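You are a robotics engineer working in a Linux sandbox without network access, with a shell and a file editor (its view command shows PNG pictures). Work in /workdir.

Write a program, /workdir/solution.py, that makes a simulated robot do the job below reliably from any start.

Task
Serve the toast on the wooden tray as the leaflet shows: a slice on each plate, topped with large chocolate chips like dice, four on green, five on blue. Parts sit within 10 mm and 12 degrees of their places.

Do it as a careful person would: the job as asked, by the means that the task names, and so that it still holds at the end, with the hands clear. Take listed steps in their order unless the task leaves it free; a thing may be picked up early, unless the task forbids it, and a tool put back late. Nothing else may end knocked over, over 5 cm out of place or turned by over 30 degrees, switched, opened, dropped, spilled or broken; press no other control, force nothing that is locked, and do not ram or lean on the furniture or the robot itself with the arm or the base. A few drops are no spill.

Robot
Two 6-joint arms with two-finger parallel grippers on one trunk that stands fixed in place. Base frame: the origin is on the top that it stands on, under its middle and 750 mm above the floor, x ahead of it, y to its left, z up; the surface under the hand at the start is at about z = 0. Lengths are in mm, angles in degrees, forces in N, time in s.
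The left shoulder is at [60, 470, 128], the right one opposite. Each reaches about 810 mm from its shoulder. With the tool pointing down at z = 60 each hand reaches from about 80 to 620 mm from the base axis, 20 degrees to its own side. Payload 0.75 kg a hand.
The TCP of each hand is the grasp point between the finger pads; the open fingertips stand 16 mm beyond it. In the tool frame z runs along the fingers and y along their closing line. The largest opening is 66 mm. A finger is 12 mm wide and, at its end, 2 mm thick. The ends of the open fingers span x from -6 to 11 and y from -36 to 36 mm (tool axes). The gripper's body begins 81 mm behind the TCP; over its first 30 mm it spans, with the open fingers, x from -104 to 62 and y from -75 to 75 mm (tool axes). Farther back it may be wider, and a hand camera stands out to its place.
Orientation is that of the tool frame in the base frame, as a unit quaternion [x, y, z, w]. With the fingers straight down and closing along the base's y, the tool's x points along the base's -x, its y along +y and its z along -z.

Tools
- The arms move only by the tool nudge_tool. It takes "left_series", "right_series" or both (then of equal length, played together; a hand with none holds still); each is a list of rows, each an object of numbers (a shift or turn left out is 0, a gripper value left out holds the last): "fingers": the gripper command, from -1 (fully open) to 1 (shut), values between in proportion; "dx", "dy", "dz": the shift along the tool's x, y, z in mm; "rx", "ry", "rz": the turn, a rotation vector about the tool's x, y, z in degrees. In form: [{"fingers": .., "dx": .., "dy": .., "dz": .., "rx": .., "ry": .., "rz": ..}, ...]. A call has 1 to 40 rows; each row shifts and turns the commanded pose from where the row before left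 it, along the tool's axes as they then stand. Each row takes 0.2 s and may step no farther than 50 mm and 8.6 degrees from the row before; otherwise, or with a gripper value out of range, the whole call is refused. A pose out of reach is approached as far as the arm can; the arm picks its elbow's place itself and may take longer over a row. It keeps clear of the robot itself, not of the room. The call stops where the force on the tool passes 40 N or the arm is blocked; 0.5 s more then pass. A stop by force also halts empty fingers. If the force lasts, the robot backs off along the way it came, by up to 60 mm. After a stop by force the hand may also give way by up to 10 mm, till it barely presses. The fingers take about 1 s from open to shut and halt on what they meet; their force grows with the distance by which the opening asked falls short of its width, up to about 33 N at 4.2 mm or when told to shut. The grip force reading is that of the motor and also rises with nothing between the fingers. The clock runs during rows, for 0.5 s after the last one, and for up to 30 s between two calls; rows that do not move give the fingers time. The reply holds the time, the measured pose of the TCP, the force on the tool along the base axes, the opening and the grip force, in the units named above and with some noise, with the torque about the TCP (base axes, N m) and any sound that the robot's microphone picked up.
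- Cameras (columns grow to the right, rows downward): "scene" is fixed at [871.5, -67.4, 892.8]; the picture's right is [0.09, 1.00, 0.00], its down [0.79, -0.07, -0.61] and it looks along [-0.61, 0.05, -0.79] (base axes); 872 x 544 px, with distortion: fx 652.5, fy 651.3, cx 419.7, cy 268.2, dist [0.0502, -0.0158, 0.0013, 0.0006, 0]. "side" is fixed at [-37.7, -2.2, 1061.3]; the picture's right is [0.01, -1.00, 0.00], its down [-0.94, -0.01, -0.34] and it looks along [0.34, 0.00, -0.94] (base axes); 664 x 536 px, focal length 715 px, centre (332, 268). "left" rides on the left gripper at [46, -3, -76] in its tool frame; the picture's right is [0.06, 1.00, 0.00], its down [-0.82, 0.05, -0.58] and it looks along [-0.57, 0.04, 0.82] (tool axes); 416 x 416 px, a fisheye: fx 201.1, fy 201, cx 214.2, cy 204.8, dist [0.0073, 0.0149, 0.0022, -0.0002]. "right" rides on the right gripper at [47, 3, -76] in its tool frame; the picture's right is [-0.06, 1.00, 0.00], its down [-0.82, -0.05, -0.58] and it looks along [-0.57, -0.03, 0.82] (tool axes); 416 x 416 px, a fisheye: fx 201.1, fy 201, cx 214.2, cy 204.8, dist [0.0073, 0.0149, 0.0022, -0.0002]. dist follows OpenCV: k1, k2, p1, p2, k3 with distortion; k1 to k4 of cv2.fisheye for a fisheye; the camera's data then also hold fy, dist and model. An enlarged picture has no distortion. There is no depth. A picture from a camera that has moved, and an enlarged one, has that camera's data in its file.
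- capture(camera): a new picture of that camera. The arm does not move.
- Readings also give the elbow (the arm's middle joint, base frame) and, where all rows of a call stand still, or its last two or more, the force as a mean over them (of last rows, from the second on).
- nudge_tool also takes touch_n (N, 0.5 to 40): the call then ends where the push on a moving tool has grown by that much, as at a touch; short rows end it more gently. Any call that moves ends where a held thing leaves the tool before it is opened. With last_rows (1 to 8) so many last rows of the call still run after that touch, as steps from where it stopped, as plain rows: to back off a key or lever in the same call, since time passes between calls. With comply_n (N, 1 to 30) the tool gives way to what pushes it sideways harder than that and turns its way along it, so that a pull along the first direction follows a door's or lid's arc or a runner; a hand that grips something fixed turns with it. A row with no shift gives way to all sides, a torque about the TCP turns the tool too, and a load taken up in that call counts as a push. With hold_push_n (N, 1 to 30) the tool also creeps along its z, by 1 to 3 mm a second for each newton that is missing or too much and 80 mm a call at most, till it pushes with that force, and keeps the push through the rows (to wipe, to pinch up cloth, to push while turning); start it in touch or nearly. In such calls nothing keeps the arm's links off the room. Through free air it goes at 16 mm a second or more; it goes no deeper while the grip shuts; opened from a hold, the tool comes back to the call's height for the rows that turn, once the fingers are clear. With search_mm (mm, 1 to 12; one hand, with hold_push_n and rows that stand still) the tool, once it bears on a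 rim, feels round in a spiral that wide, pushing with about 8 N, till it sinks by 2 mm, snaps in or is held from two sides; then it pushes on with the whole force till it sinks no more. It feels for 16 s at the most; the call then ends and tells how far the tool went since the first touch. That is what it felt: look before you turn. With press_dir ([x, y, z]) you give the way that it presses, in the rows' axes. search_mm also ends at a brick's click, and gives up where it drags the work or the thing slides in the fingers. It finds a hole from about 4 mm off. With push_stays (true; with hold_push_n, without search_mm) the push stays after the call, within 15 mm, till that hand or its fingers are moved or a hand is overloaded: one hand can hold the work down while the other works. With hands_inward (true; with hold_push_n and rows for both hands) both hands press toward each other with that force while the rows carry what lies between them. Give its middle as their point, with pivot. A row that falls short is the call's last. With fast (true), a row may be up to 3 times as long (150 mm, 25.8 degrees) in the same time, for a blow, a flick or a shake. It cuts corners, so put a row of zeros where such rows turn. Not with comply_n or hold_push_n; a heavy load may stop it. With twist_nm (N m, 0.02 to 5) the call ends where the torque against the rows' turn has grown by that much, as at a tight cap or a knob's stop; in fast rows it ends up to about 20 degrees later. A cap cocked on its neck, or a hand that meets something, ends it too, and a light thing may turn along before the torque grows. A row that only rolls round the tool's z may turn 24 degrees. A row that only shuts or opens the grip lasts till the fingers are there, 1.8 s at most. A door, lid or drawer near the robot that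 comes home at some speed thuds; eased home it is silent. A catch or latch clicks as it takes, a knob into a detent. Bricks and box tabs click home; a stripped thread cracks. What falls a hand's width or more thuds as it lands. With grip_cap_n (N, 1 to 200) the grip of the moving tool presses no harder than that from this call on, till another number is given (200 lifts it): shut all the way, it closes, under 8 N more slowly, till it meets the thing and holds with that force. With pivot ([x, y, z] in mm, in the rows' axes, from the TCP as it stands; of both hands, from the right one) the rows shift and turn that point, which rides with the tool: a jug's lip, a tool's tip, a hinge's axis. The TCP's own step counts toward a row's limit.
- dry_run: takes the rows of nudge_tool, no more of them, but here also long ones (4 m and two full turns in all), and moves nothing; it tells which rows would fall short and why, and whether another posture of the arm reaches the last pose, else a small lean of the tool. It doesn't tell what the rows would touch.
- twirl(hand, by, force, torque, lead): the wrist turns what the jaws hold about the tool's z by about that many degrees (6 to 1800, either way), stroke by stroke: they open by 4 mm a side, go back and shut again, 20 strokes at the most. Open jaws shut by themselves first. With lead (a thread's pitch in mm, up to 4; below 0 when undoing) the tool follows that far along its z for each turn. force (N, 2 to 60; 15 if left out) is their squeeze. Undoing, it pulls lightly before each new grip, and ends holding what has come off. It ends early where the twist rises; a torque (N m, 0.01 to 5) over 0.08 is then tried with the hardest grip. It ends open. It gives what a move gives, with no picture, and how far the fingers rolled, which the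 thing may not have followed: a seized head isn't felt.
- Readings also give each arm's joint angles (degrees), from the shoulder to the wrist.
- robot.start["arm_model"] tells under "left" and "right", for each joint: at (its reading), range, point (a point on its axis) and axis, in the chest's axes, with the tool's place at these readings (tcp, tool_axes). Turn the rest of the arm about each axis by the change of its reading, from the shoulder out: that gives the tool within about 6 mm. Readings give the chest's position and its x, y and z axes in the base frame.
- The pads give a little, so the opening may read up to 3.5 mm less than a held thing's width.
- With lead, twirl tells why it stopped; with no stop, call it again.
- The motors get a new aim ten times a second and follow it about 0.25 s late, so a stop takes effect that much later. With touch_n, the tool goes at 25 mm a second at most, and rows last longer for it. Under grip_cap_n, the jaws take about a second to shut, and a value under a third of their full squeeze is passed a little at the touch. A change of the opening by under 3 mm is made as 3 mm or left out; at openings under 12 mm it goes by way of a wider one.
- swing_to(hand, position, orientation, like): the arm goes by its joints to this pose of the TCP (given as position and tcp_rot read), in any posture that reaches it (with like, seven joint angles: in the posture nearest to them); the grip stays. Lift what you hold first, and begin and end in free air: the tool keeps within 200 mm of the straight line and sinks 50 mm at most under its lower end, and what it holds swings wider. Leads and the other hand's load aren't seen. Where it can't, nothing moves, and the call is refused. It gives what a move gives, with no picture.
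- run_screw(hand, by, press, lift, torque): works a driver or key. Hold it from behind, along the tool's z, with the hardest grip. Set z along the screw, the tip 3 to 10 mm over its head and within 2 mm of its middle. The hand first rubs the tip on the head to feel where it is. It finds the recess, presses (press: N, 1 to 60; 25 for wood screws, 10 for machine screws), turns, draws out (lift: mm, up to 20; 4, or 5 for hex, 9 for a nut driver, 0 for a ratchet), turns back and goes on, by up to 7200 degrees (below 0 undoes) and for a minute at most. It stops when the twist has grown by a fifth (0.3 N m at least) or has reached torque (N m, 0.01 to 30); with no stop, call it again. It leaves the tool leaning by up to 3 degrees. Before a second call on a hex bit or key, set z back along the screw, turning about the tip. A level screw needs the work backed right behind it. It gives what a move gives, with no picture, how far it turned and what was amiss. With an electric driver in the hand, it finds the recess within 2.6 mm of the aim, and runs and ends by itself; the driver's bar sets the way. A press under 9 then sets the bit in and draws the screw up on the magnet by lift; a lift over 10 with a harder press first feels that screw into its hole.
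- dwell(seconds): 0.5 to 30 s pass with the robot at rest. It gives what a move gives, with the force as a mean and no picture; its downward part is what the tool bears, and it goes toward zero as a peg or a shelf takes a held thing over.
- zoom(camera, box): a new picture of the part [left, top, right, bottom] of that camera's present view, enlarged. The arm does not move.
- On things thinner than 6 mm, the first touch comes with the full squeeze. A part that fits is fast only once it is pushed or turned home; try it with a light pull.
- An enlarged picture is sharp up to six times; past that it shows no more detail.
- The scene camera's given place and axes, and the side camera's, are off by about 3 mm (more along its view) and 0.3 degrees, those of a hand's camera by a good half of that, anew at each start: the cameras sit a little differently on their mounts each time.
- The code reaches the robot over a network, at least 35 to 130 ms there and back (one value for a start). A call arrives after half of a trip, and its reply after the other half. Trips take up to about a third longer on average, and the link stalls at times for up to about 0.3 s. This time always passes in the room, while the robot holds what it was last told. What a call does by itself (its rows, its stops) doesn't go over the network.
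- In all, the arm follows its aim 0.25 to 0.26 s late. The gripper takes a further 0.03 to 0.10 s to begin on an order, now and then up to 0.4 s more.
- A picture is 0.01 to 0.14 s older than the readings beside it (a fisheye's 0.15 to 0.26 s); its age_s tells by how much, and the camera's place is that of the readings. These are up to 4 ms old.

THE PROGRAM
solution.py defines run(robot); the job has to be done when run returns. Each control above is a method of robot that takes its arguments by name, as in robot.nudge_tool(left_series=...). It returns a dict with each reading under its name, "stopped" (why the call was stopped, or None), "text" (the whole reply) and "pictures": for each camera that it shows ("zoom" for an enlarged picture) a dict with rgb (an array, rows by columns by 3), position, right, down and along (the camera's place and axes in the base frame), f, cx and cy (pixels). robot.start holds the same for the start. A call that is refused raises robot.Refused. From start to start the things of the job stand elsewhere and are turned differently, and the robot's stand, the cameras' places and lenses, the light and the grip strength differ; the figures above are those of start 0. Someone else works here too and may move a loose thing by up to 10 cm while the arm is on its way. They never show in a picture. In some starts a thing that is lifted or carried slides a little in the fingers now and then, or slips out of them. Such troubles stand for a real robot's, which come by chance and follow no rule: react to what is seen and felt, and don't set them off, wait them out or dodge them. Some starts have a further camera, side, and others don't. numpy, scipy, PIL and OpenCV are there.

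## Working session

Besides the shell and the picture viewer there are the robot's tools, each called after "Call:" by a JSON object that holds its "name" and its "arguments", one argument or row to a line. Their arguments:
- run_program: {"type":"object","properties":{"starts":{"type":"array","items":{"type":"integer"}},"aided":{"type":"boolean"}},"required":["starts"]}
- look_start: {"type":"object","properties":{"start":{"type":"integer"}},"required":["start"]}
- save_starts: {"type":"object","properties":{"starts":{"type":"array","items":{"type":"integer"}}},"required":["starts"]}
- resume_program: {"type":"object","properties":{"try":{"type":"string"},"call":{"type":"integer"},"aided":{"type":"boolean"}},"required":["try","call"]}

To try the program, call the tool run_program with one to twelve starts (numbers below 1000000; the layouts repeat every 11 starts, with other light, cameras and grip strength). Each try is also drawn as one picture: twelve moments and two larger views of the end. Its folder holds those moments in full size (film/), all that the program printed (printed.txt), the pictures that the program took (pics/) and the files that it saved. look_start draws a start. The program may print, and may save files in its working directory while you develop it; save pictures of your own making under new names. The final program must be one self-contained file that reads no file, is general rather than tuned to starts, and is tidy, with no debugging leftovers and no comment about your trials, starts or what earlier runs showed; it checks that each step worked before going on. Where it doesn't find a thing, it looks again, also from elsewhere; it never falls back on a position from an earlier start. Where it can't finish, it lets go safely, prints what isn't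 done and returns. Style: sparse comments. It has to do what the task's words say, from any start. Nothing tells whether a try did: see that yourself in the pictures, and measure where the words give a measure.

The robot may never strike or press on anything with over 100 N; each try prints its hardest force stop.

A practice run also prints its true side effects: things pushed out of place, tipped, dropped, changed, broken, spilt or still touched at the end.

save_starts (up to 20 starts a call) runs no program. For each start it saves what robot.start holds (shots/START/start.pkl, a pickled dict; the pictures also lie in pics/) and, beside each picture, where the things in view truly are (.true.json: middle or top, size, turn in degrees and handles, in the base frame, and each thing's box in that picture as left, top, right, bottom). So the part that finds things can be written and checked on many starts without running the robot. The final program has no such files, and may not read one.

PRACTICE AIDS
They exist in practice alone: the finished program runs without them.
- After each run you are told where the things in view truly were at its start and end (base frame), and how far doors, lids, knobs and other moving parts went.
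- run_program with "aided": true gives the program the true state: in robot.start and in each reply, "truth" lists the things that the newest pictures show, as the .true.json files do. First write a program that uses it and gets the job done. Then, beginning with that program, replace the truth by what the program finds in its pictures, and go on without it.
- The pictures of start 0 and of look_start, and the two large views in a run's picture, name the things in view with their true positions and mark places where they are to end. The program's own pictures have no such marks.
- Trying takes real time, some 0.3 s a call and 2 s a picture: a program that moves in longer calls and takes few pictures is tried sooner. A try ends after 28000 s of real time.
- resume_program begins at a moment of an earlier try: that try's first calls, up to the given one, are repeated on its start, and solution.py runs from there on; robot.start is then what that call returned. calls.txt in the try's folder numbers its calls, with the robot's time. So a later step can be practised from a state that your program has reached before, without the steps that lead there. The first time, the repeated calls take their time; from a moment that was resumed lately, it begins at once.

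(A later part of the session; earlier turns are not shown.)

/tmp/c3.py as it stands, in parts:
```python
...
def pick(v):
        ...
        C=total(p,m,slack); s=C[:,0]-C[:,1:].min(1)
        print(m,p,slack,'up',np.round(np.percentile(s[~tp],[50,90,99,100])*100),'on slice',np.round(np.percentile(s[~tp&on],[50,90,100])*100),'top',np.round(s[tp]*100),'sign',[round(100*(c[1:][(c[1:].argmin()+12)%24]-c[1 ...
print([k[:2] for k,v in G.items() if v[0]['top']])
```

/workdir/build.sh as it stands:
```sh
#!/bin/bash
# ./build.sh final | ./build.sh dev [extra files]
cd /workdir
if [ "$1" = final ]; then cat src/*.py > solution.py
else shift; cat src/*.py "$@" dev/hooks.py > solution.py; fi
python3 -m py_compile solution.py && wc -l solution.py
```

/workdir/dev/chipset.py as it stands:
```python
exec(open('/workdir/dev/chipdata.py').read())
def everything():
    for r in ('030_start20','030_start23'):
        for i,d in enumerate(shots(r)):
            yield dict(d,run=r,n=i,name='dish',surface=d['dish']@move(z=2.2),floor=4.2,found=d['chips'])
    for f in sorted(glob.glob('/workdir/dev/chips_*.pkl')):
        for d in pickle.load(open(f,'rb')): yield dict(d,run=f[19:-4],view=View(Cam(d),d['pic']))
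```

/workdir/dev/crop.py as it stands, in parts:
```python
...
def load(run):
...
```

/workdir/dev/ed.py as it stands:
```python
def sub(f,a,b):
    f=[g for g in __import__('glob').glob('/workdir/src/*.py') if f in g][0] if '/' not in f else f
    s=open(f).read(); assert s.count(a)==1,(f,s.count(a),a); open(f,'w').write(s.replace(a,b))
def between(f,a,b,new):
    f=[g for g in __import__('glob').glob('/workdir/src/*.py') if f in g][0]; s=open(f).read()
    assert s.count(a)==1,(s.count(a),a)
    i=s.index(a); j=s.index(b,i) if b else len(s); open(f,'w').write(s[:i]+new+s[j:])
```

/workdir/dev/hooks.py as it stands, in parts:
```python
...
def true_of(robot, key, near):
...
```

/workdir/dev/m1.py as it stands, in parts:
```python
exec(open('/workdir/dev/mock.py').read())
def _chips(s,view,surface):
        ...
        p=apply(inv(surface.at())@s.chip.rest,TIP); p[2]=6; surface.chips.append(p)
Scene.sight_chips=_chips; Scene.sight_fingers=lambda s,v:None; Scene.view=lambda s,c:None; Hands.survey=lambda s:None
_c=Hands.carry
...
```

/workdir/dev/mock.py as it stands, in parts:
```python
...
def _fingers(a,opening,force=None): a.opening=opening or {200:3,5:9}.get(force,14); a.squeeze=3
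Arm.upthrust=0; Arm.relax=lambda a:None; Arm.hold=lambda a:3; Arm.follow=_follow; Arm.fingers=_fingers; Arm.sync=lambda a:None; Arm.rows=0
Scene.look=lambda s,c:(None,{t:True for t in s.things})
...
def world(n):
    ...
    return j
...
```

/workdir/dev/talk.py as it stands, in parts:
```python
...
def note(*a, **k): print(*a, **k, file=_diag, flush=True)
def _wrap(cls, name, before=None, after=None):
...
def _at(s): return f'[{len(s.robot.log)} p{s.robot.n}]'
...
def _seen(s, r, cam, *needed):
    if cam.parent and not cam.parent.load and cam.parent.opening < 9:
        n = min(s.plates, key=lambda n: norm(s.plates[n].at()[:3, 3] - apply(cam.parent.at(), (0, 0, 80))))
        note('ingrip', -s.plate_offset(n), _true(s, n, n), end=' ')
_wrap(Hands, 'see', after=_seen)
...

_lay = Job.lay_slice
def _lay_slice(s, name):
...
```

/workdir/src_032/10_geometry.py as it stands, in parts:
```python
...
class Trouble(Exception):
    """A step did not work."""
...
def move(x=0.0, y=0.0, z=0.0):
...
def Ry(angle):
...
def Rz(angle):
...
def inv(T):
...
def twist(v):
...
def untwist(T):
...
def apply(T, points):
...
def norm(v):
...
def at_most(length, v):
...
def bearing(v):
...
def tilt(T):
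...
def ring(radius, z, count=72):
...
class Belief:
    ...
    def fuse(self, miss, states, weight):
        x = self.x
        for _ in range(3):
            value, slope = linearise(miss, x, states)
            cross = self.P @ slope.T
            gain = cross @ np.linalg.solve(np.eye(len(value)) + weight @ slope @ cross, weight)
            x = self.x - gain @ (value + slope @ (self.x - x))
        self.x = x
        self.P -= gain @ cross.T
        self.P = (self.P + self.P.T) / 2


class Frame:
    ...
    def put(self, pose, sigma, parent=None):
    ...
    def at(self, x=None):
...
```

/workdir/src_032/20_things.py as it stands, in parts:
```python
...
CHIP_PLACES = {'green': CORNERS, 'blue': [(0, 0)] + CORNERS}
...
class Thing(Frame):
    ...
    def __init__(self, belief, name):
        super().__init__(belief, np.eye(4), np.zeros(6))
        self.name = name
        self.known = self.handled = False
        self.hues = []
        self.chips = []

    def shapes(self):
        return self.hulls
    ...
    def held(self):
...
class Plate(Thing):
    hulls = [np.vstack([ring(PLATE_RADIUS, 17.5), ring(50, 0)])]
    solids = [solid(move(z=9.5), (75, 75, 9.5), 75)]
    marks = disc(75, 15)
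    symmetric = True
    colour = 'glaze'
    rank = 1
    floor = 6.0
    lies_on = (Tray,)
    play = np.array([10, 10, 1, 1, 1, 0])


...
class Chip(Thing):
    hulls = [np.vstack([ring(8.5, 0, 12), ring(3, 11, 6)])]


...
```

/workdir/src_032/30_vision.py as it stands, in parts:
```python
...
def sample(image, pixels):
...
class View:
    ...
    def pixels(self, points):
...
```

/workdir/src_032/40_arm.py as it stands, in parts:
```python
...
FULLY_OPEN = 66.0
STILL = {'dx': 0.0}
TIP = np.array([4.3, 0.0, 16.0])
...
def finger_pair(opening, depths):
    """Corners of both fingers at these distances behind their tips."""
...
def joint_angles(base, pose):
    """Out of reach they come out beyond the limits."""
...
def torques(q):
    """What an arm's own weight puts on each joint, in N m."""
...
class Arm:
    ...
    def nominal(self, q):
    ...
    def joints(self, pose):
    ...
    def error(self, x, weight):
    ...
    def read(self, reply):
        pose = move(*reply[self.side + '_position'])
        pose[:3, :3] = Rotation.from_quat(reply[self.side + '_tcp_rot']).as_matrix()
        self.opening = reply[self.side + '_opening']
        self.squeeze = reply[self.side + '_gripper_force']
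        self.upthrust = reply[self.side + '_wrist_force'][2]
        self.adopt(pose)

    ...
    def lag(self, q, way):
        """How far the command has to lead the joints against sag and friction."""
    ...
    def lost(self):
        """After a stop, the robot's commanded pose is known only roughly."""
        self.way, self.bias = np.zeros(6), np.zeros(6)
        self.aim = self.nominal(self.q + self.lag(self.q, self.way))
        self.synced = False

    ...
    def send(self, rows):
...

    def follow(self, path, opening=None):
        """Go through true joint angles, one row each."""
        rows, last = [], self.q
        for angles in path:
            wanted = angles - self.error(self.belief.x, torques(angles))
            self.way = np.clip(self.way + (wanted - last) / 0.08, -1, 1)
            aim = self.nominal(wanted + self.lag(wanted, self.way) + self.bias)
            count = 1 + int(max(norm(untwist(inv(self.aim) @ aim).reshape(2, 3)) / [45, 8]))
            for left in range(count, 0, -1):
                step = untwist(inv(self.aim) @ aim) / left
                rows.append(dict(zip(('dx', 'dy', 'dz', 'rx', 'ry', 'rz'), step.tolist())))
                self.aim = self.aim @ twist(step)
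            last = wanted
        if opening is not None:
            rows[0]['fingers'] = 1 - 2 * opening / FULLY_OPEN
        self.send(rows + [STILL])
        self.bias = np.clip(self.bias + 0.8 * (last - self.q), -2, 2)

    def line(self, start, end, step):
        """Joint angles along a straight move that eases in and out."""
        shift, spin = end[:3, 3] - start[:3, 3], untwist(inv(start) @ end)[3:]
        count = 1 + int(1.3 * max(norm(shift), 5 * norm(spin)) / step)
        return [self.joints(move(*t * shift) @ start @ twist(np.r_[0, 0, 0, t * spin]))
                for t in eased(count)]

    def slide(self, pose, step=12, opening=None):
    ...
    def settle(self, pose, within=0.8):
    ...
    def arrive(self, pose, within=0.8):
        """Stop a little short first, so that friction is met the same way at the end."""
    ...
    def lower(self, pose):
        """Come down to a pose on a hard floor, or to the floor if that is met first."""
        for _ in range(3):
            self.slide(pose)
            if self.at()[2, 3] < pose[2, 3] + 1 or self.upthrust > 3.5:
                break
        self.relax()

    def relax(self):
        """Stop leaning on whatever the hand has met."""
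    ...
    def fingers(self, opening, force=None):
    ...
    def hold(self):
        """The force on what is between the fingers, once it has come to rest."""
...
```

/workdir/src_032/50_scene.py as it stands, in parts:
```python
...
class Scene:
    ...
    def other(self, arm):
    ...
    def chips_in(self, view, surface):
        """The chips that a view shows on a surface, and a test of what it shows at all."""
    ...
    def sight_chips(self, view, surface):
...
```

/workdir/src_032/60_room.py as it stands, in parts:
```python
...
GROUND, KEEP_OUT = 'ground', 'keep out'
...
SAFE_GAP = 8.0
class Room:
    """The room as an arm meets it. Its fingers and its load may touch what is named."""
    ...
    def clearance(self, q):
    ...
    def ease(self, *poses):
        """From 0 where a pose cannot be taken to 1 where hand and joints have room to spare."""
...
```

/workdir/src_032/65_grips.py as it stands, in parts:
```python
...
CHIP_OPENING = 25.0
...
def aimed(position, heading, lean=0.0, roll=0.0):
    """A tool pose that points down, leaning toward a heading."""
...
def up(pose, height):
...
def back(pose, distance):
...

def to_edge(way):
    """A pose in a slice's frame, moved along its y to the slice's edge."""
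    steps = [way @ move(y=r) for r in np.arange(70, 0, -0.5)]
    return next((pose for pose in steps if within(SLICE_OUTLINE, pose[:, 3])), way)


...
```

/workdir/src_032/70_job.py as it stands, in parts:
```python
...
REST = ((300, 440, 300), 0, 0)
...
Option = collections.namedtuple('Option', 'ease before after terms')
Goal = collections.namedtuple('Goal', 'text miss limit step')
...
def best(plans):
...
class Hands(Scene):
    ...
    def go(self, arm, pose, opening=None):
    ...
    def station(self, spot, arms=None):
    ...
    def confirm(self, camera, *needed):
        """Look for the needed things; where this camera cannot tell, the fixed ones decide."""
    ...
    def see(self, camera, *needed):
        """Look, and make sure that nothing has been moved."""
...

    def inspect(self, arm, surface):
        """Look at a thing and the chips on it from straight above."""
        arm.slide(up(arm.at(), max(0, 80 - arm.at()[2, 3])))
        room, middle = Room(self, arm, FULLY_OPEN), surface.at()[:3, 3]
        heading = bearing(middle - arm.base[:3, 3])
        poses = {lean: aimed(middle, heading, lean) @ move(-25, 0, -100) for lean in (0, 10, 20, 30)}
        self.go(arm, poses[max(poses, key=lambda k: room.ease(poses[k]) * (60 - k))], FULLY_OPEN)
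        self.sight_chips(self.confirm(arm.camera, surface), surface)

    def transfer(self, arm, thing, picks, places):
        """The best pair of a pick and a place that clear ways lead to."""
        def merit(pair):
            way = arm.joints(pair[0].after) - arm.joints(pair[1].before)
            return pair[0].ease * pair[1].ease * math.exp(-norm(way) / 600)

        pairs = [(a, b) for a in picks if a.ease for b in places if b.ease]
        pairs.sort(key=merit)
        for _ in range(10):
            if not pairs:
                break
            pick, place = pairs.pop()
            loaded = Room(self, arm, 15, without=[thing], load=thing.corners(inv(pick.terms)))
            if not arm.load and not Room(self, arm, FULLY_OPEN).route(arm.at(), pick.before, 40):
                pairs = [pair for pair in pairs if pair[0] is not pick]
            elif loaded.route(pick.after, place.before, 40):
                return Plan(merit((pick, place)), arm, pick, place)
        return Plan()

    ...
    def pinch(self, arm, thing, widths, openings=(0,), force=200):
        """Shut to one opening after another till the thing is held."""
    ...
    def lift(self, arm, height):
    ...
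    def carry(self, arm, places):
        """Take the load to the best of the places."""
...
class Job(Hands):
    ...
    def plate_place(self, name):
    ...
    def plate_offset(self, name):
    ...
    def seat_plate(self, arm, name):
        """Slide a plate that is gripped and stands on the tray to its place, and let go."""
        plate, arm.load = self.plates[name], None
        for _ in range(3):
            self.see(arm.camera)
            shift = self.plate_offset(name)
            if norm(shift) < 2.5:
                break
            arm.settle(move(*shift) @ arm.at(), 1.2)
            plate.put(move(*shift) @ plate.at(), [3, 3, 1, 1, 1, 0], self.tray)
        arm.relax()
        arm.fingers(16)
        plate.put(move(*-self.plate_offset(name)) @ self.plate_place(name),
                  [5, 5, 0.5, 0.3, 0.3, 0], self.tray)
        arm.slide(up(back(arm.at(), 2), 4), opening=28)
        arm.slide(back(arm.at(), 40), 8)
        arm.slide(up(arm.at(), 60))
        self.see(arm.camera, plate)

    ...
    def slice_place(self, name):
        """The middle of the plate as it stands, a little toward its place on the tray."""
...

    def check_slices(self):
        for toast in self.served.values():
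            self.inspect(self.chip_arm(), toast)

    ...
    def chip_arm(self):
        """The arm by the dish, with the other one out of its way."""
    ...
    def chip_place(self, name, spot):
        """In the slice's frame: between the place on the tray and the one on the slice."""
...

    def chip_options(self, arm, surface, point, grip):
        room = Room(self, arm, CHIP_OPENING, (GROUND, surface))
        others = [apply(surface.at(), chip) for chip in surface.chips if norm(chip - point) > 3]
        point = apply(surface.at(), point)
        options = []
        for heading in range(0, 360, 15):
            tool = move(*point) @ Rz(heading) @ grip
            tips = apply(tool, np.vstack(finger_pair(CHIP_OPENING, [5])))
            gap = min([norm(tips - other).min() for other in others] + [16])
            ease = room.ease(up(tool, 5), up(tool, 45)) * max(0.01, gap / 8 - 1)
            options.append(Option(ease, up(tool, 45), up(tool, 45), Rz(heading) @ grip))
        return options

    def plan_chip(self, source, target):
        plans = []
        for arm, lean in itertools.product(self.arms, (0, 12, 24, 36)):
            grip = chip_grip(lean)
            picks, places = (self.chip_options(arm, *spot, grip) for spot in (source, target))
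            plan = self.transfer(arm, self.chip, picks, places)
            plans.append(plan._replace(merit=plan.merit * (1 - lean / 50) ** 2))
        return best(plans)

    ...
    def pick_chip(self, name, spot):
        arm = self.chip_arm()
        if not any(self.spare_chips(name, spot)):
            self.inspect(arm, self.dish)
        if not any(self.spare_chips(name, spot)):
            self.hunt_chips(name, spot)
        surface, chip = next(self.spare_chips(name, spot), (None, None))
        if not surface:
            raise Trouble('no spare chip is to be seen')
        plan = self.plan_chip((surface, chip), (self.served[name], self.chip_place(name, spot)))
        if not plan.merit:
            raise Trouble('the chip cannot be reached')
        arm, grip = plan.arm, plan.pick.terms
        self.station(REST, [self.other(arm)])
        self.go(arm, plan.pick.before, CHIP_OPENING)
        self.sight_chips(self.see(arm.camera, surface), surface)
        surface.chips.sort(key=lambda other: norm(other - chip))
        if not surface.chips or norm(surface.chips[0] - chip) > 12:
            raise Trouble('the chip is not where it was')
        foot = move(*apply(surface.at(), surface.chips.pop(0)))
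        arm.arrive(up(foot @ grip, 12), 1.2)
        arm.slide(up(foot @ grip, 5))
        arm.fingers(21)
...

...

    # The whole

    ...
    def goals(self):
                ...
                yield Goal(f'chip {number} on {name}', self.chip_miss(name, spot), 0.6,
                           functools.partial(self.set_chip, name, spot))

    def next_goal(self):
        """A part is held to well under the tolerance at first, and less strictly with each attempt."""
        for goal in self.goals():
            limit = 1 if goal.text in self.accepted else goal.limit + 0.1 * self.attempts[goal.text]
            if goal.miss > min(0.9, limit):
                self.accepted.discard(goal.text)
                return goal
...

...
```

```bash
cd /workdir; cat > /tmp/f.py <<'E'
import pickle,glob,numpy as np
np.set_printoptions(precision=1,suppress=True)
for f in sorted(glob.glob('runs/032_*/log.pkl')):
    L=pickle.load(open(f,'rb'))['log']; F=[]
    for n,kw,d in L:
        if n=='nudge_tool' and isinstance(d,dict):
            s='left' if 'left_series' in kw else 'right'
            if 45<d[s+'_position'][2]<120: F.append(d[s+'_wrist_force'])
    F=np.array(F); print(f,len(F),np.percentile(np.linalg.norm(F,axis=1),[50,90,99]),F.mean(0),F.std(0))
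E
python3 /tmp/f.py; sed -i "s/,'on slice',np.round(np.percentile(s\[~tp&on\],\[50,90,100\])\*100)//" /tmp/c3.py; ls /tmp/items.pkl; timeout 500 python3 /tmp/c3.py; cat /tmp/c.py; cat runs/032_start31/diag.txt
```

```text
runs/032_start0/log.pkl 154 [2.4 4.9 7.4] [ 0.2  0.1 -0.1] [1.7 2.4 1.5]
runs/032_start21/log.pkl 148 [2.7 5.2 7.7] [ 0.3 -0.  -0.3] [1.9 2.3 1.8]
runs/032_start22/log.pkl 129 [2.5 5.3 6.3] [ 0.5 -0.1 -0.3] [1.6 2.1 1.6]
runs/032_start24/log.pkl 138 [2.3 5.7 7.6] [ 0.4  0.2 -0. ] [1.9 2.5 1.5]
runs/032_start31/log.pkl 145 [2.3 5.4 7.4] [ 0.3 -0.   0. ] [1.5 2.3 1.7]
runs/032_start32/log.pkl 140 [2.4 4.8 7.4] [ 0.5 -0.1 -0.3] [1.8 1.9 1.6]
runs/032_start33/log.pkl 131 [2.5 4.9 7.8] [ 0.5  0.2 -0.2] [1.6 2.3 1.6]
runs/032_start34/log.pkl 142 [2.5 5.7 7.4] [ 0.2  0.2 -0.1] [2.  2.3 1.5]
/tmp/items.pkl
47 5 0
1 [ 7.7  7.7  5.  -0. ] 5 up [-5.  3. 14. 16.] top [30. 14. 40. 43. 36.] sign [50, 48, 38, 60, 36]
1 [ 7.7  7.7  5.  -0. ] 30 up [-8.  2. 13. 17.] top [47. 12. 48. 51. 43.] sign [58, 45, 43, 63, 45]
2 [8.  8.  5.6 0.1] 5 up [-9.  2. 12. 17.] top [30.  6. 41. 45. 26.] sign [47, 54, 37, 67, 39]
2 [8.  8.  5.6 0.1] 30 up [-12.  -0.   9.  13.] top [43.  4. 43. 54. 29.] sign [55, 56, 40, 70, 42]
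[('030_start20', 'dish'), ('030_start20', 'dish'), ('030_start20', 'dish'), ('030_start20', 'dish'), ('030_start23', 'dish')]
exec(open('/workdir/dev/chipset.py').read())
from scipy.optimize import minimize
RAYS=ring(1,0,32); R=np.arange(0,13,.25)
items=[]
for d in everything():
    into=inv(d['cam'])@d['surface']; v=d['view']
    for c in d['found']:
        c=np.r_[c[:2],d['floor']]; w=apply(d['surface'],c); t=min(d['true'],key=lambda t:norm((t['p']-w)[:2]))
        if norm((t['p']-w)[:2])>9: print('no truth',d['run'],d['n'],d['name'],c); continue
        pts=c+[0,0,4]+RAYS[:,None]*R[:,None]
        px=v.pixels(apply(into,pts.reshape(-1,3))).reshape(32,-1,2)
        items.append(dict(prof=sample(v.bright,px),eye=inv(into)[:3,3]-c,top=t['tilt']>30,t=t,key=(d['run'],d['n'],d['name'][:5]),w=w,S=d['surface'],dist=norm(inv(into)[:3,3]-c),hid=sample(np.float32(d['mask']),px)))
pickle.dump(items,open('/tmp/items.pkl','wb')); print(len(items),sum(i['top'] for i in items)); print([i['t'] for i in items if i['top']][:2])
[16 p10] refit rack 0.65->1.04
l op 5.6/33.2 -> 2.8/32.6 h50 l45 ingrip [ 1.6 -2.8] T [0. 1.] z4-29 y-106 t2 ingrip [ 0.2 -0.7] T [-2. -1.] z3-30 y-107 t3 [50 p19] green [-1.7 -0.4  0.1] T [-1. -1.] z5-24 y-106 t0
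r op 4.2/33.3 -> 2.8/33.1 h-130 l45 ingrip [-3.4  2.5] T [-1. -2.] z5-25 y147 t1 ingrip [-1.4 -0.2] T [1. 0.] z5-25 y148 t0 [84 p28] blue [-0.2 -1.   0.2] T [0. 1.] z5-24 y148 t0
l op 11.6/1.9 -> 11.6/2.4 h-69 l46 [114 p34] slice [-1.  -9.6  1.7  0.1  1.2 -2. ] T [ -2.  -11.7] z15-31 y-2 t1
[125 p36] slice [-1.9 -3.5  2.   1.1  0.3  0.5] T [-3.  -3.7] z16-30 y0 t0
l op 11.6/1.2 -> 11.6/2.1 h-51 l52 -> 11.6/1.5 h-52 l55 [175 p49] slice [-1.1 -1.3  2.6  1.8  1.3  1.7] T [-1.  -2.7] z16-30 y1 t1
r op 14.4/6.9 -> 14.0/6.0 h151 l24 [206 p53] chip m0.17 [-1.3  0.1] T [-3.  1.] z29-40 y27 t0
r op 15.0/4.7 [234 p56] refit slice 0.83->0.96
r op 16.0/7.7 -> 16.0/7.3 h135 l12 [259 p61] chip m0.10 [-0.2 -1.7] T [-2. -1.] z29-40 y-63 t0
r op 16.2/7.1 -> 16.2/7.3 h167 l12 [286 p64] chip m0.39 [ 2.7 -2.3] T [-1. -4.] z29-41 y-79 t0
r op 14.6/7.3 -> 14.6/7.5 h134 l0 [309 p67] chip m0.16 [-0.8 -0.1] T [-1. -1.] z29-41 y-174 t0
r op 14.4/7.6 -> 14.4/7.8 h161 l0 [331 p70] chip m0.13 [-1.5 -0.1] T [-1. -1.] z23-48 y108 t125
r op 14.8/4.4 -> 14.8/4.1 h-91 l0 [353 p73] refit rack 0.60->0.89
[353 p73] chip m0.11 [ 0.4 -1.5] T [-0. -1.] z30-41 y104 t1
r op 16.4/6.5 -> 16.4/6.2 h20 l0 [375 p76] chip m0.23 [ 0.8 -2.6] T [ 0. -3.] z30-41 y16 t1
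r op 15.8/6.1 -> 15.8/6.0 h136 l0 [400 p79] chip m0.29 [ 0.1 -3.9] T [-1. -4.] z29-40 y80 t1
r op 15.6/3.8 -> 15.6/4.9 h-173 l0 [423 p82] chip m0.13 [-0.6  0.3] T [-1.  0.] z29-40 y-15 t1
```

```bash
cd /workdir; grep -H "looking again\|Stopped" runs/02[6-9]*/printed.txt runs/032*/printed.txt | cut -c1-170; cat dev/moves.py; ls runs/032_start0 | head
```

```text
runs/026_start4/printed.txt:green plate on the tray: the green plate cannot be reached; looking again
runs/026_start4/printed.txt:Stopped: the right arm has no clear way
runs/026_start6/printed.txt:blue plate on the tray: the blue plate has moved; looking again
runs/026_start9/printed.txt:chip 4 on green: the chip is not where it was; looking again
runs/027_start4/printed.txt:chip 1 on blue: the dish has moved; looking again
runs/028_start12/printed.txt:slice on the green plate: the slice has slipped out; looking again
runs/028_start12/printed.txt:slice on the green plate: the slice lies where it cannot be gripped; looking again
runs/028_start12/printed.txt:slice on the green plate: the slice lies where it cannot be gripped; looking again
runs/028_start12/printed.txt:slice on the green plate: the slice lies where it cannot be gripped; looking again
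runs/028_start12/printed.txt:slice on the green plate: the slice lies where it cannot be gripped; looking again
runs/028_start12/printed.txt:slice on the green plate: the slice lies where it cannot be gripped; looking again
runs/028_start12/printed.txt:slice on the green plate: the slice lies where it cannot be gripped; looking again
runs/028_start12/printed.txt:Stopped: no success with: slice on the green plate
runs/029_start20/printed.txt:slice on the green plate: the rack is not where it was; looking again
runs/029_start20/printed.txt:chip 3 on green: the fingers missed the chip; looking again
runs/029_start20/printed.txt:chip 3 on green: stopped in row 4 (right hand): the held thing left the tool; the commanded pose is now the measured one; looking again
runs/029_start20/printed.txt:chip 3 on blue: stopped in row 4 (right hand): the held thing left the tool; the commanded pose is now the measured one; looking again
runs/029_start21/printed.txt:green plate on the tray: the green plate is not where it was; looking again
runs/029_start21/printed.txt:green plate on the tray: the green plate is not where it was; looking again
runs/029_start21/printed.txt:slice on the green plate: the slice is not where it should be; looking again
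runs/029_start21/printed.txt:chip 1 on green: stopped in row 6 (right hand): the held thing left the tool; the commanded pose is now the measured one; looking again
runs/029_start21/printed.txt:chip 1 on green: stopped in row 4 (right hand): the held thing left the tool; the commanded pose is now the measured one; looking again
runs/029_start21/printed.txt:chip 3 on green: the fingers missed the chip; looking again
runs/029_start21/printed.txt:chip 5 on blue: the chip cannot be reached; looking again
runs/029_start21/printed.txt:chip 5 on blue: the chip cannot be reached; looking again
runs/029_start21/printed.txt:chip 5 on blue: the chip cannot be reached; looking again
runs/029_start21/printed.txt:chip 5 on blue: the chip cannot be reached; looking again
runs/029_start21/printed.txt:chip 5 on blue: the chip cannot be reached; looking again
runs/029_start21/printed.txt:chip 5 on blue: the chip cannot be reached; looking again
runs/029_start21/printed.txt:chip 5 on blue: the chip cannot be reached; looking again
runs/029_start21/printed.txt:Stopped: no success with: chip 5 on blue
runs/029_start22/printed.txt:blue plate on the tray: the blue plate cannot be reached; looking again
runs/029_start22/printed.txt:blue plate on the tray: the blue plate cannot be reached; looking again
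runs/029_start22/printed.txt:blue plate on the tray: the blue plate cannot be reached; looking again
runs/029_start22/printed.txt:blue plate on the tray: the blue plate cannot be reached; looking again
runs/029_start22/printed.txt:blue plate on the tray: the blue plate cannot be reached; looking again
runs/029_start22/printed.txt:blue plate on the tray: the blue plate cannot be reached; looking again
runs/029_start22/printed.txt:Stopped: no success with: blue plate on the tray
runs/029_start23/printed.txt:chip 1 on green: the fingers missed the chip; looking again
runs/029_start23/printed.txt:chip 1 on green: stopped in row 4 (right hand): the held thing left the tool; the commanded pose is now the measured one; looking again
runs/029_start23/printed.txt:chip 3 on green: the fingers missed the chip; looking again
runs/029_start23/printed.txt:chip 5 on blue: the fingers missed the chip; looking again
runs/029_start23/printed.txt:chip 5 on blue: the fingers missed the chip; looking again
runs/029_start24/printed.txt:blue plate on the tray: the blue plate cannot be reached; looking again
runs/029_start24/printed.txt:chip 3 on blue: stopped in row 4 (right hand): the held thing left the tool; the commanded pose is now the measured one; looking again
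runs/029_start24/printed.txt:chip 3 on blue: stopped in row 4 (right hand): the held thing left the tool; the commanded pose is now the measured one; looking again
runs/029_start24/printed.txt:chip 3 on blue: stopped in row 3 (right hand): the held thing left the tool; the commanded pose is now the measured one; looking again
runs/029_start26/printed.txt:chip 3 on blue: stopped in row 21 (right hand): the held thing left the tool; the commanded pose is now the measured one; looking again
runs/029_start26/printed.txt:chip 5 on blue: no spare chip is to be seen; looking again
runs/029_start26/printed.txt:chip 1 on blue: the chip is not where it was; looking again
runs/029_start26/printed.txt:chip 1 on blue: the chip is not where it was; looking again
runs/029_start26/printed.txt:chip 1 on blue: the chip cannot be reached; looking again
runs/029_start26/printed.txt:chip 1 on blue: the chip cannot be reached; looking again
runs/029_start26/printed.txt:chip 1 on blue: the chip cannot be reached; looking again
runs/029_start26/printed.txt:chip 1 on blue: the chip cannot be reached; looking again
runs/029_start26/printed.txt:Stopped: no success with: chip 1 on blue
runs/029_start29/printed.txt:blue plate on the tray: the blue plate cannot be reached; looking again
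runs/029_start30/printed.txt:blue plate on the tray: the blue plate cannot be reached; looking again
runs/029_start30/printed.txt:chip 2 on green: the fingers missed the chip; looking again
runs/032_start0/printed.txt:chip 2 on blue: the chip is not where it was; looking again
runs/032_start21/printed.txt:green plate on the tray: the green plate is not where it should be; looking again
runs/032_start24/printed.txt:chip 3 on blue: the fingers missed the chip; looking again
runs/032_start31/printed.txt:slice on the blue plate: stopped in row 2 (left hand): the held thing left the tool; the commanded pose is now the measured one; looking agai
runs/032_start31/printed.txt:chip 2 on green: stopped in row 13 (right hand): the held thing left the tool; the commanded pose is now the measured one; looking again
runs/032_start34/printed.txt:chip 1 on green: stopped in row 4 (right hand): the held thing left the tool; the commanded pose is now the measured one; looking again
runs/032_start34/printed.txt:chip 1 on blue: stopped in row 4 (right hand): the held thing left the tool; the commanded pose is now the measured one; looking again
"""python3 dev/moves.py RUN [from-to calls] [key] : true changes of things between pictures"""
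import pickle,sys,numpy as np
L=pickle.load(open(f'/workdir/runs/{sys.argv[1]}/log.pkl','rb'))['log']
a,b=map(int,sys.argv[2].split('-')) if len(sys.argv)>2 else (0,9999)
keys=sys.argv[3:] or ['plate','tray','dish','stand']
last={};p=0
for i,(n,k,r) in enumerate(L,1):
    if n!='capture': continue
    p+=1; out=[]
    for t in r['truth']:
        if not any(q in t['name'] for q in keys): continue
        old=last.setdefault(t['name'],[])
        many='slice' in t['name'] or 'chip' in t['name']
        if not old or min(np.linalg.norm(np.subtract(t['centre'],o)) for o in (old if many else old[-1:]))>1.5:
            old.append(t['centre']); out.append(f"{t['name'].split()[-2 if 'plate' in t['name'] else -1]} {[int(v) for v in t['centre']]} y{t['yaw']:.0f} t{t['tilt']}")
    if out and a<=i<=b: print(i,f'p{p}',k['camera'],*out)
calls.txt
diag.txt
film
film.png
log.pkl
pics
printed.txt
solution.py
```

```bash
cd /workdir; cat > dev/jumps.py <<'E'
"""things that jumped while no hand was near"""
import pickle,glob,sys,numpy as np
for f in sorted(sum((glob.glob(f'/workdir/runs/{p}*/log.pkl') for p in sys.argv[1:]),[])):
    D=pickle.load(open(f,'rb')); L=D['log']; last={}; hands=[]; out=[]
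    for i,(n,k,r) in enumerate(L,1):
        if not isinstance(r,dict): continue
        if 'left_position' in r: hands+= [(i,np.array(r[s+'_position'])) for s in ('left','right')]
        if n!='capture' or not r.get('truth'): continue
        for t in r['truth']:
            nm=t['name']; c=np.array(t['centre'])
            if 'slice' in nm: continue
            if 'chip' in nm:
                old=last.setdefault('chip',[])
                if i>22 and min(np.linalg.norm(c-o[1]) for o in old)>14 and not any(j>i-14 and np.linalg.norm(h-c)<40 for j,h in hands): out.append(f'{i}:chip{c.astype(int)}')
                old.append((i,c)); continue
            if nm in last:
                j0,o=last[nm]; d=np.linalg.norm(c-o)
                if d>14 and not any(j>j0 and np.linalg.norm(h-o)<95 and h[2]<o[2]+30 or j>j0 and o[2]>25 and 'plate' in nm for j,h in hands): out.append(f'{j0}-{i}:{nm} {d:.0f}')
            last[nm]=(i,c)
    print(f.split('/')[-2],*out[:5])
E
python3 dev/jumps.py 02 032 | awk 'NF>1'
```

```text
026_start6 54-58:blue plate 99
029_start26 305:chip[400 -13  22] 473:chip[384  17  23]
032_start21 20-24:green plate 51
032_start31 233:chip[ 361 -302   10] 233:chip[ 409 -354   10]
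```

```bash
cd /workdir; cat > /tmp/e.py <<'E'
exec(open('/workdir/dev/ed.py').read())
# 1 relax
sub('40_',"        self.upthrust = reply[self.side + '_wrist_force'][2]\n","        self.force = np.array(reply[self.side + '_wrist_force'])\n")
sub('40_',"self.upthrust > 3.5","self.force[2] > 3.5")
between('40_',"    def follow(","    def line(",'''    def rows_to(self, aim):
        count = 1 + int(max(norm(untwist(inv(self.aim) @ aim).reshape(2, 3)) / [45, 8]))
        rows = []
        for left in range(count, 0, -1):
            step = untwist(inv(self.aim) @ aim) / left
            rows.append(dict(zip(('dx', 'dy', 'dz', 'rx', 'ry', 'rz'), step.tolist())))
            self.aim = self.aim @ twist(step)
        return rows

    def follow(self, path, opening=None):
        """Go through true joint angles, one row each."""
        rows, last = [], self.q
        for angles in path:
            wanted = angles - self.error(self.belief.x, torques(angles))
            self.way = np.clip(self.way + (wanted - last) / 0.08, -1, 1)
            rows += self.rows_to(self.nominal(wanted + self.lag(wanted, self.way) + self.bias))
            last = wanted
        if opening is not None:
            rows[0]['fingers'] = 1 - 2 * opening / FULLY_OPEN
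        self.send(rows + [STILL])
        self.bias = np.clip(self.bias + 0.8 * (last - self.q), -2, 2)

''')
sub('40_','''        self.way, self.bias = np.zeros(6), np.zeros(6)
        self.follow([self.angles()])
''','''        for _ in range(3):
            if norm(self.force) < 4:
                break
            aim = move(*at_most(2, self.force / 4)) @ self.aim
            self.bias += joint_angles(self.base, aim) - joint_angles(self.base, self.aim)
            self.send(self.rows_to(aim) + [STILL])
''')
# 2 seat
between('70_',"        for _ in range(3):\n            self.see(arm.camera)\n","        arm.slide(up(back(arm.at(), 2), 4)",'''        for left in (2, 1, 0):
            arm.settle(move(*self.plate_offset(name)) @ arm.at(), 1.2)
            arm.relax()
            arm.fingers(16)
            plate.put(self.plate_place(name), [5, 5, 0.5, 0.3, 0.3, 0], self.tray)
            self.see(arm.camera)
            if not left or norm(self.plate_offset(name)) < 3:
                break
            arm.fingers(0, 200)
            arm.hold()
''')
# 3 limits
sub('70_','''            limit = 1 if goal.text in self.accepted else goal.limit + 0.1 * self.attempts[goal.text]
            if goal.miss > min(0.9, limit):
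''','''            limit = min(0.8, goal.limit + 0.1 * self.attempts[goal.text])
            if goal.miss > min(0.88, limit + 0.2 * (goal.text in self.accepted)):
''')
# 4 strays
sub('20_',"    floor = 6.0\n    lies_on = (Tray,)","    floor = 12.5\n    lies_on = (Tray,)")
between('70_',"    def chip_options(","    def plan_chip(",'''    def chip_options(self, arm, surface, point, grip, headings=range(0, 360, 15)):
        """The fingertips may brush what is served, though they had better not."""
        served = (self.tray, *self.plates.values(), *self.served.values())
        strict, room = (Room(self, arm, CHIP_OPENING, (GROUND, surface, *more)) for more in ((), served))
        others = [apply(surface.at(), chip) for chip in surface.chips if norm(chip - point) > 8]
        point = apply(surface.at(), point)
        options = []
        for heading in headings:
            tool = move(*point) @ Rz(heading) @ grip
            if ease := room.ease(up(tool, 5), up(tool, 45)):
                tips = apply(tool, np.vstack(finger_pair(CHIP_OPENING, [5])))
                gap = min([norm(tips - other).min() - 8 for other in others]
                          + [8, strict.clearance(arm.joints(up(tool, 3))) - SAFE_GAP])
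                options.append(Option(ease * math.exp(gap / 2.5 - 3.2), up(tool, 45), up(tool, 45),
                                      Rz(heading) @ grip))
        return options

''')
# 5 toppled
sub('20_',"    hulls = [np.vstack([ring(8.5, 0, 12), ring(3, 11, 6)])]\n",
"    hulls = [np.vstack([ring(7.8, 0, 16), ring(7.8, 3, 16), ring(5.2, 7, 16), [(0, 0, 11)]])]\n    lies = [np.eye(4)] + [Rz(heading) @ Ry(125) for heading in range(0, 360, 15)]\n")
sub('20_',"        self.chips = []\n","        self.chips = []\n        self.toppled = []\n")
open('/workdir/src/30_vision.py','a').write('''

def chip_misfits(view, pose):
    """How badly the outline of a chip at this pose in the camera's frame fits each way to lie."""
    rays, steps = ring(1, 0, 32), np.arange(0, 13, 0.25)
    points = apply(pose @ move(z=4), (rays[:, None] * steps[:, None]).reshape(-1, 3))
    profiles = sample(view.bright, view.pixels(points).reshape(len(rays), -1, 2))
    dark = np.median(profiles[:, steps < 5])
    profiles = np.maximum.accumulate(profiles * (steps >= 4), 1)
    around = profiles[:, -1]
    edge = dark + 0.35 * (np.minimum(around, np.median(around)) - dark)
    rays, clear = rays[:, :2], around > 1.5 * dark + 5
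    outline = (rays * 0.25 * (profiles < edge[:, None]).sum(1)[:, None])[clear]
    eye = inv(pose)[:3, 3]
    bodies = np.array([apply(lie, Chip.hulls[0]) for lie in Chip.lies])
    extents = ((bodies[..., :2] - bodies[..., 2:] * eye[:2] / eye[2]) @ rays.T).max(1)
    extents -= extents @ rays @ rays.T * 2 / len(rays)
    misses = (outline @ rays.T - extents[:, None]).max(2)
    free = np.c_[rays, np.ones(len(rays))][clear]
    misses -= misses @ free @ np.linalg.solve(free.T @ free + np.diag([0.1, 0.1, 30]), free.T)
    return np.minimum(misses ** 2, 4).sum(1) / len(rays)
''')
between('70_',"    def inspect(","    def transfer(",'''    def inspect(self, arm, surface, aside=0, distance=100):
        """Look at a thing and the chips on it from above."""
        arm.slide(up(arm.at(), max(0, 80 - arm.at()[2, 3])))
        room, middle = Room(self, arm, FULLY_OPEN), surface.at()[:3, 3]
        heading = bearing(middle - arm.base[:3, 3])
        poses = {lean + more: aimed(middle, heading, lean) @ move(-25, aside, -distance - more)
                 for lean in (0, 10, 20, 30) for more in (0, 35, 70)}
        self.go(arm, poses[max(poses, key=lambda k: room.ease(poses[k]) * 0.98 ** k)], FULLY_OPEN)
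        view = self.confirm(arm.camera, surface)
        self.sight_chips(view, surface)
        return view

    def examine(self, arm, surface):
        """Tell from three views which chips lie on their sides, and which way they point."""
        sights = []
        for aside, distance in ((-100, 65), (100, 65), (0, 100)):
            view = self.inspect(arm, surface, aside, distance)
            into = inv(arm.camera.at()) @ surface.at()
            sights += [(chip, chip_misfits(view, into @ move(*chip)))
                       for chip in self.chips_in(view, surface)[0]]
        surface.toppled = []
        for chip in surface.chips:
            misfits = [misfit for other, misfit in sights if norm(other - chip) < 8]
            if len(misfits) > 1:
                misfit = np.sqrt(np.mean(misfits, 0))
                if misfit[0] - misfit.min() > 0.18:
                    surface.toppled.append((chip, bearing(Chip.lies[misfit.argmin()][:, 2])))

''')
sub('70_',"            self.inspect(self.chip_arm(), toast)","            self.examine(self.chip_arm(), toast)")
sub('65_',"def to_edge(",'''def waist_grip(lean, roll):
    """Across the foot of a chip that lies on its side, pointing along x."""
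    return aimed((0, 0, 7.5), 0, lean, roll) @ move(z=5.5) @ move(*-TIP)


def to_edge(''')
between('70_',"        plan = self.plan_chip((surface, chip), (self","    # The whole",'''        target = self.served[name], self.chip_place(name, spot)
        self.grip_chip(surface, chip, self.plan_chip((surface, chip), target))

    def grip_chip(self, surface, chip, plan):
        if not plan.merit:
            raise Trouble('the chip cannot be reached')
        arm, grip = plan.arm, plan.pick.terms
        self.station(REST, [self.other(arm)])
        self.go(arm, plan.pick.before, CHIP_OPENING)
        self.sight_chips(self.see(arm.camera, surface), surface)
        surface.chips.sort(key=lambda other: norm(other - chip))
        surface.toppled = []
        if not surface.chips or norm(surface.chips[0] - chip) > 12:
            raise Trouble('the chip is not where it was')
        foot = move(*apply(surface.at(), surface.chips.pop(0)))
        arm.arrive(up(foot @ grip, 14), 1.2)
        arm.slide(up(foot @ grip, 5))
        arm.fingers(21)
        arm.lower(foot @ grip)
        self.pinch(arm, self.chip, (8, 19), force=6)
        self.chip.put(foot, np.zeros(6), arm)
        arm.grip = plan.place.terms
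        self.lift(arm, 45)

    def lay_chip(self, toast, point):
        arm = self.chip.parent
        grip = self.carry(arm, self.chip_options(arm, toast, point, arm.grip))
        self.see(arm.camera, toast)
        tool = move(*apply(toast.at(), point)) @ grip
        arm.arrive(up(tool, 9), 1.2)
        arm.slide(up(tool, 2), 6)
        arm.fingers(CHIP_OPENING)
        arm.load = None
        self.chip.put(tool, np.zeros(6))
        self.inspect(arm, toast)

    def set_chip(self, name, spot):
        if not self.chip.held():
            self.pick_chip(name, spot)
        self.lay_chip(self.served[name], self.chip_place(name, spot))

    def plan_righting(self, toast, chip, heading):
        """Grip it leaning one way and let it go leaning the other, so that it falls on its foot."""
        plans = []
        for arm, roll in itertools.product(self.arms, (0, 180)):
            picks, places = [], []
            for lean in range(0, 50, 8):
                for options, way, headings in ((picks, -1, [heading]), (places, 1, range(0, 360, 15))):
                    grip = move(2 * way + 1) @ waist_grip(way * lean, roll)
                    options += [option._replace(ease=option.ease ** 0.5 * math.exp(lean / 15))
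                                for option in self.chip_options(arm, toast, chip, grip, headings)]
            plans.append(self.transfer(arm, self.chip, picks, places))
        return best(plans)

    def right_chip(self, toast, chip, heading):
        if not self.chip.held():
            self.station(REST)
            self.grip_chip(toast, chip, self.plan_righting(toast, chip, heading))
        self.lay_chip(toast, chip)

''')
sub('70_','''                           functools.partial(self.set_chip, name, spot))
''','''                           functools.partial(self.set_chip, name, spot))
        for name, toast in self.served.items():
            for chip, heading in toast.toppled:
                yield Goal(f'chips upright on {name}', math.inf, 0,
                           functools.partial(self.right_chip, toast, chip, heading))
''')
E
python3 /tmp/e.py; sed -i 's/Arm.upthrust=0; /Arm.force=np.zeros(3); /' dev/mock.py; cat dev/load.py | head -30
cat > dev/m2.py <<'E'
exec(open('/workdir/dev/mock.py').read())
for n in map(int,sys.argv[1:]):
    j=world(n); t0=time.time()
    for (name,p),t in zip(j.plates.items(),j.rack.slices):
        p.put(j.plate_place(name),np.zeros(6),j.tray); t.put(j.slice_place(name),np.zeros(6),j.tray); t.known=True; j.served[name]=t
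        t.chips=[np.r_[s,6.] for s in CHIP_PLACES[name]]
    out=[]
    for k,h in enumerate(range(0,360,45)):
        t=j.served[['green','blue'][k%2]]; p=j.plan_righting(t,t.chips[k//2],h)
        out.append(f'{p.arm.side[0]}{180-tilt(p.pick.terms):.0f}+{180-tilt(p.place.terms):.0f}' if p.merit else '--')
    print(n,*out,f'{(time.time()-t0)/8:.1f}s')
E
timeout 550 python3 dev/m2.py 0 1 2 3 4 5 6 7 8 9 10
```

```text
import glob,pickle,json,sys,time
for _f in sorted(glob.glob('/workdir/src/*.py')): exec(compile(open(_f).read(),_f,'exec'))
np.set_printoptions(precision=1, suppress=True, linewidth=220)
time.sleep=lambda s:None
def truth(s):
    th={}
    for f in glob.glob(f'/workdir/shots/{s}/pics/*.true.json'):
        for t in json.load(open(f))['things']: th[(t['name'],tuple(t['centre']))]=t
    return list(th.values())
class Shot:
    Refused=Exception
    def __init__(s,n): s.start=pickle.load(open(f'/workdir/shots/{n}/start.pkl','rb'))
    def capture(s,camera): return s.start
def overlay(scene,view,k=1,mask=True):
    im=np.ascontiguousarray(view.lens['rgb']).copy()
    im=cv2.resize(im,None,fx=k,fy=k,interpolation=cv2.INTER_CUBIC)
    into=inv(view.camera.at())
    for t in scene.things:
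        if t.known:
            for h in t.shapes():
                b=apply(into@t.at(),h)
                if unit(b)[:,2].max()>.1:
                    for u in view.pixels(silhouette(b,4)[0]):
                        u=np.int32(np.round((u+.5)*k-.5))
                        if 0<=u[0]<im.shape[1] and 0<=u[1]<im.shape[0]: cv2.circle(im,tuple(map(int,u)),1 if k>1 else 0,(255,0,255),-1)
    if mask:
        m=cv2.resize(scene.robot_mask(view,0),None,fx=k,fy=k,interpolation=cv2.INTER_NEAREST)
        im[(m>0)&(cv2.erode(m,np.ones((3,3)))==0)]=(0,255,0)
    return im
def sheet(ims,cols,name='/workdir/pics/m.png',scale=1):
0 r48+48 l48+48 l48+48 l48+48 r24+48 l48+48 r48+48 r48+48 2.3s
1 r48+48 l48+48 l48+48 l48+48 r48+48 l48+48 r48+48 r48+48 1.7s
2 r0+48 l48+48 l48+48 l48+48 l48+48 r40+48 r48+48 r48+48 2.0s
3 r48+48 l48+48 l48+48 l48+48 r24+48 r40+48 r48+48 r48+48 1.9s
4 r16+48 l48+48 l48+48 r48+48 r48+48 r48+48 r48+48 r48+48 1.9s
5 l48+48 l48+48 l48+48 l40+48 l16+48 r40+48 r48+48 r48+48 2.0s
6 l48+48 l48+48 l48+48 l40+48 r24+48 r40+48 r48+48 r48+48 2.0s
7 r0+48 l48+48 l48+48 l48+48 l48+48 r40+48 r48+48 r48+48 2.1s
8 l48+48 l48+48 l48+48 r48+48 l48+48 r48+48 r48+48 r48+48 1.9s
9 r48+48 l48+48 l48+48 l48+48 r48+48 l48+48 r48+48 r48+48 1.9s
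10 r48+48 l48+48 l48+48 l48+48 r32+48 l48+48 r48+48 r48+48 1.8s
```

```bash
cd /workdir; cat > /tmp/e.py <<'E'
exec(open('/workdir/dev/ed.py').read())
sub('70_',"surface.toppled.append((chip, bearing(Chip.lies[misfit.argmin()][:, 2])))","surface.toppled.append((chip, bearing(surface.at() @ Chip.lies[misfit.argmin()][:, 2])))")
between('/workdir/dev/talk.py' and '70_',"    def check_slices","    def check_slices","")
s=open('/workdir/dev/talk.py').read()
s=s.replace("cam.parent.opening < 9:","14 < cam.parent.opening < 17.5 and not needed:").replace("'ingrip'","'open'")
s=s.replace("_lay = Job.lay_slice",'''import pickle
_exam = []
def _inspected(s, view, arm, surface, *a):
    if a and 'JOB' not in globals():
        t = true_of(s.robot, 'slice', surface.at()[:3, 3]); into = inv(arm.camera.at()) @ surface.at()
        off = (apply(surface.at(), (0, 2.7, 0)) - t['centre']) * [1, 1, 0] if t else 0
        _exam.append(dict(pic=view.lens, into=into, white=arm.camera.white, n=len(_exam) // 3, S=surface.at(), chips=[(c, true_of(s.robot, 'chip', apply(surface.at(), c) - off)) for c in s.chips_in(view, surface)[0]]))
        with open('exam.pkl', 'wb') as f: pickle.dump(_exam, f)
_wrap(Hands, 'inspect', after=_inspected)
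_wrap(Hands, 'examine', after=lambda s, r, arm, t: note(_at(s), 'examine', [(c[:2].round(), round(h)) for c, h in t.toppled], 'true', [(c[:2].round(), u['tilt']) for c, u in _exam[-1]['chips'] if u and u['tilt'] > 10]))
_wrap(Job, 'right_chip', after=lambda s, r, t, c, h: note(_at(s), 'righted', (true_of(s.robot, 'chip', apply(t.at(), c)) or {}).get('tilt'), min(t.chips, key=lambda o: norm(o - c)) - c))

_lay = Job.lay_slice''')
open('/workdir/dev/talk.py','w').write(s)
E
python3 /tmp/e.py; cat > dev/xtopple.py <<'E'

_n = [0]; _lc = Job.lay_chip
def _lay_chip(s, toast, point):
    _n[0] += 1
    if _n[0] not in (2, 3, 4, 7, 8, 9): return _lc(s, toast, point)
    arm = s.chip.parent; grip = s.carry(arm, s.chip_options(arm, toast, point, arm.grip))
    arm.slide(up(arm.at(), 5 * (_n[0] % 3))); arm.fingers(CHIP_OPENING + 5, 200); arm.load = None
    s.chip.put(arm.at(), np.zeros(6)); s.inspect(arm, toast)
Job.lay_chip = _lay_chip
E
./build.sh dev dev/talk.py dev/xtopple.py; timeout 300 python3 dev/m1.py 3 2>&1 | tail -5
```

```text
2034 solution.py
                ~~~~~~~~~~~~~^^^^^^^^^^^^^^^
  File "/workdir/src/50_scene.py", line 153, in chips_in
    points = apply(inv(view.camera.at()) @ surface.at(), grid(*axes))
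                       ^^^^^^^^^^^
AttributeError: 'NoneType' object has no attribute 'camera'
```

```bash
cd /workdir; sed -i 's/^Scene.sight_chips=_chips;/Scene.chips_in=lambda s,v,t:([],None); Scene.sight_chips=_chips;/' dev/m1.py; timeout 300 python3 dev/m1.py 3 8 2>&1 | tail -5
```

```text
l:green 0.57 45 | r:blue  0.38 45 | l:slice 0.66 (0, 53) | l:slice 0.63 (0, 53) | r:chip 0.77 0 | r:chip 0.75 0 | r:chip 0.80 0 | r:chip 0.80 0 | r:chip 0.68 0 | r:chip 0.67 0 | r:chip 0.61 0 | r:chip 0.74 0 | r:chip 0.69 0 | 
== 3 end 0 rows 1651 58.4s
l:green 0.52 45 | r:blue  0.52 45 | l:slice 0.73 (180, 45) | l:slice 0.65 (180, 45) | r:chip 0.74 24 | r:chip 0.61 12 | r:chip 0.47 12 | r:chip 0.61 0 | r:chip 0.79 0 | r:chip 0.76 0 | r:chip 0.80 0 | r:chip 0.78 0 | r:chip 0.80 0 | 
== 8 end 0 rows 1619 68.0s
```

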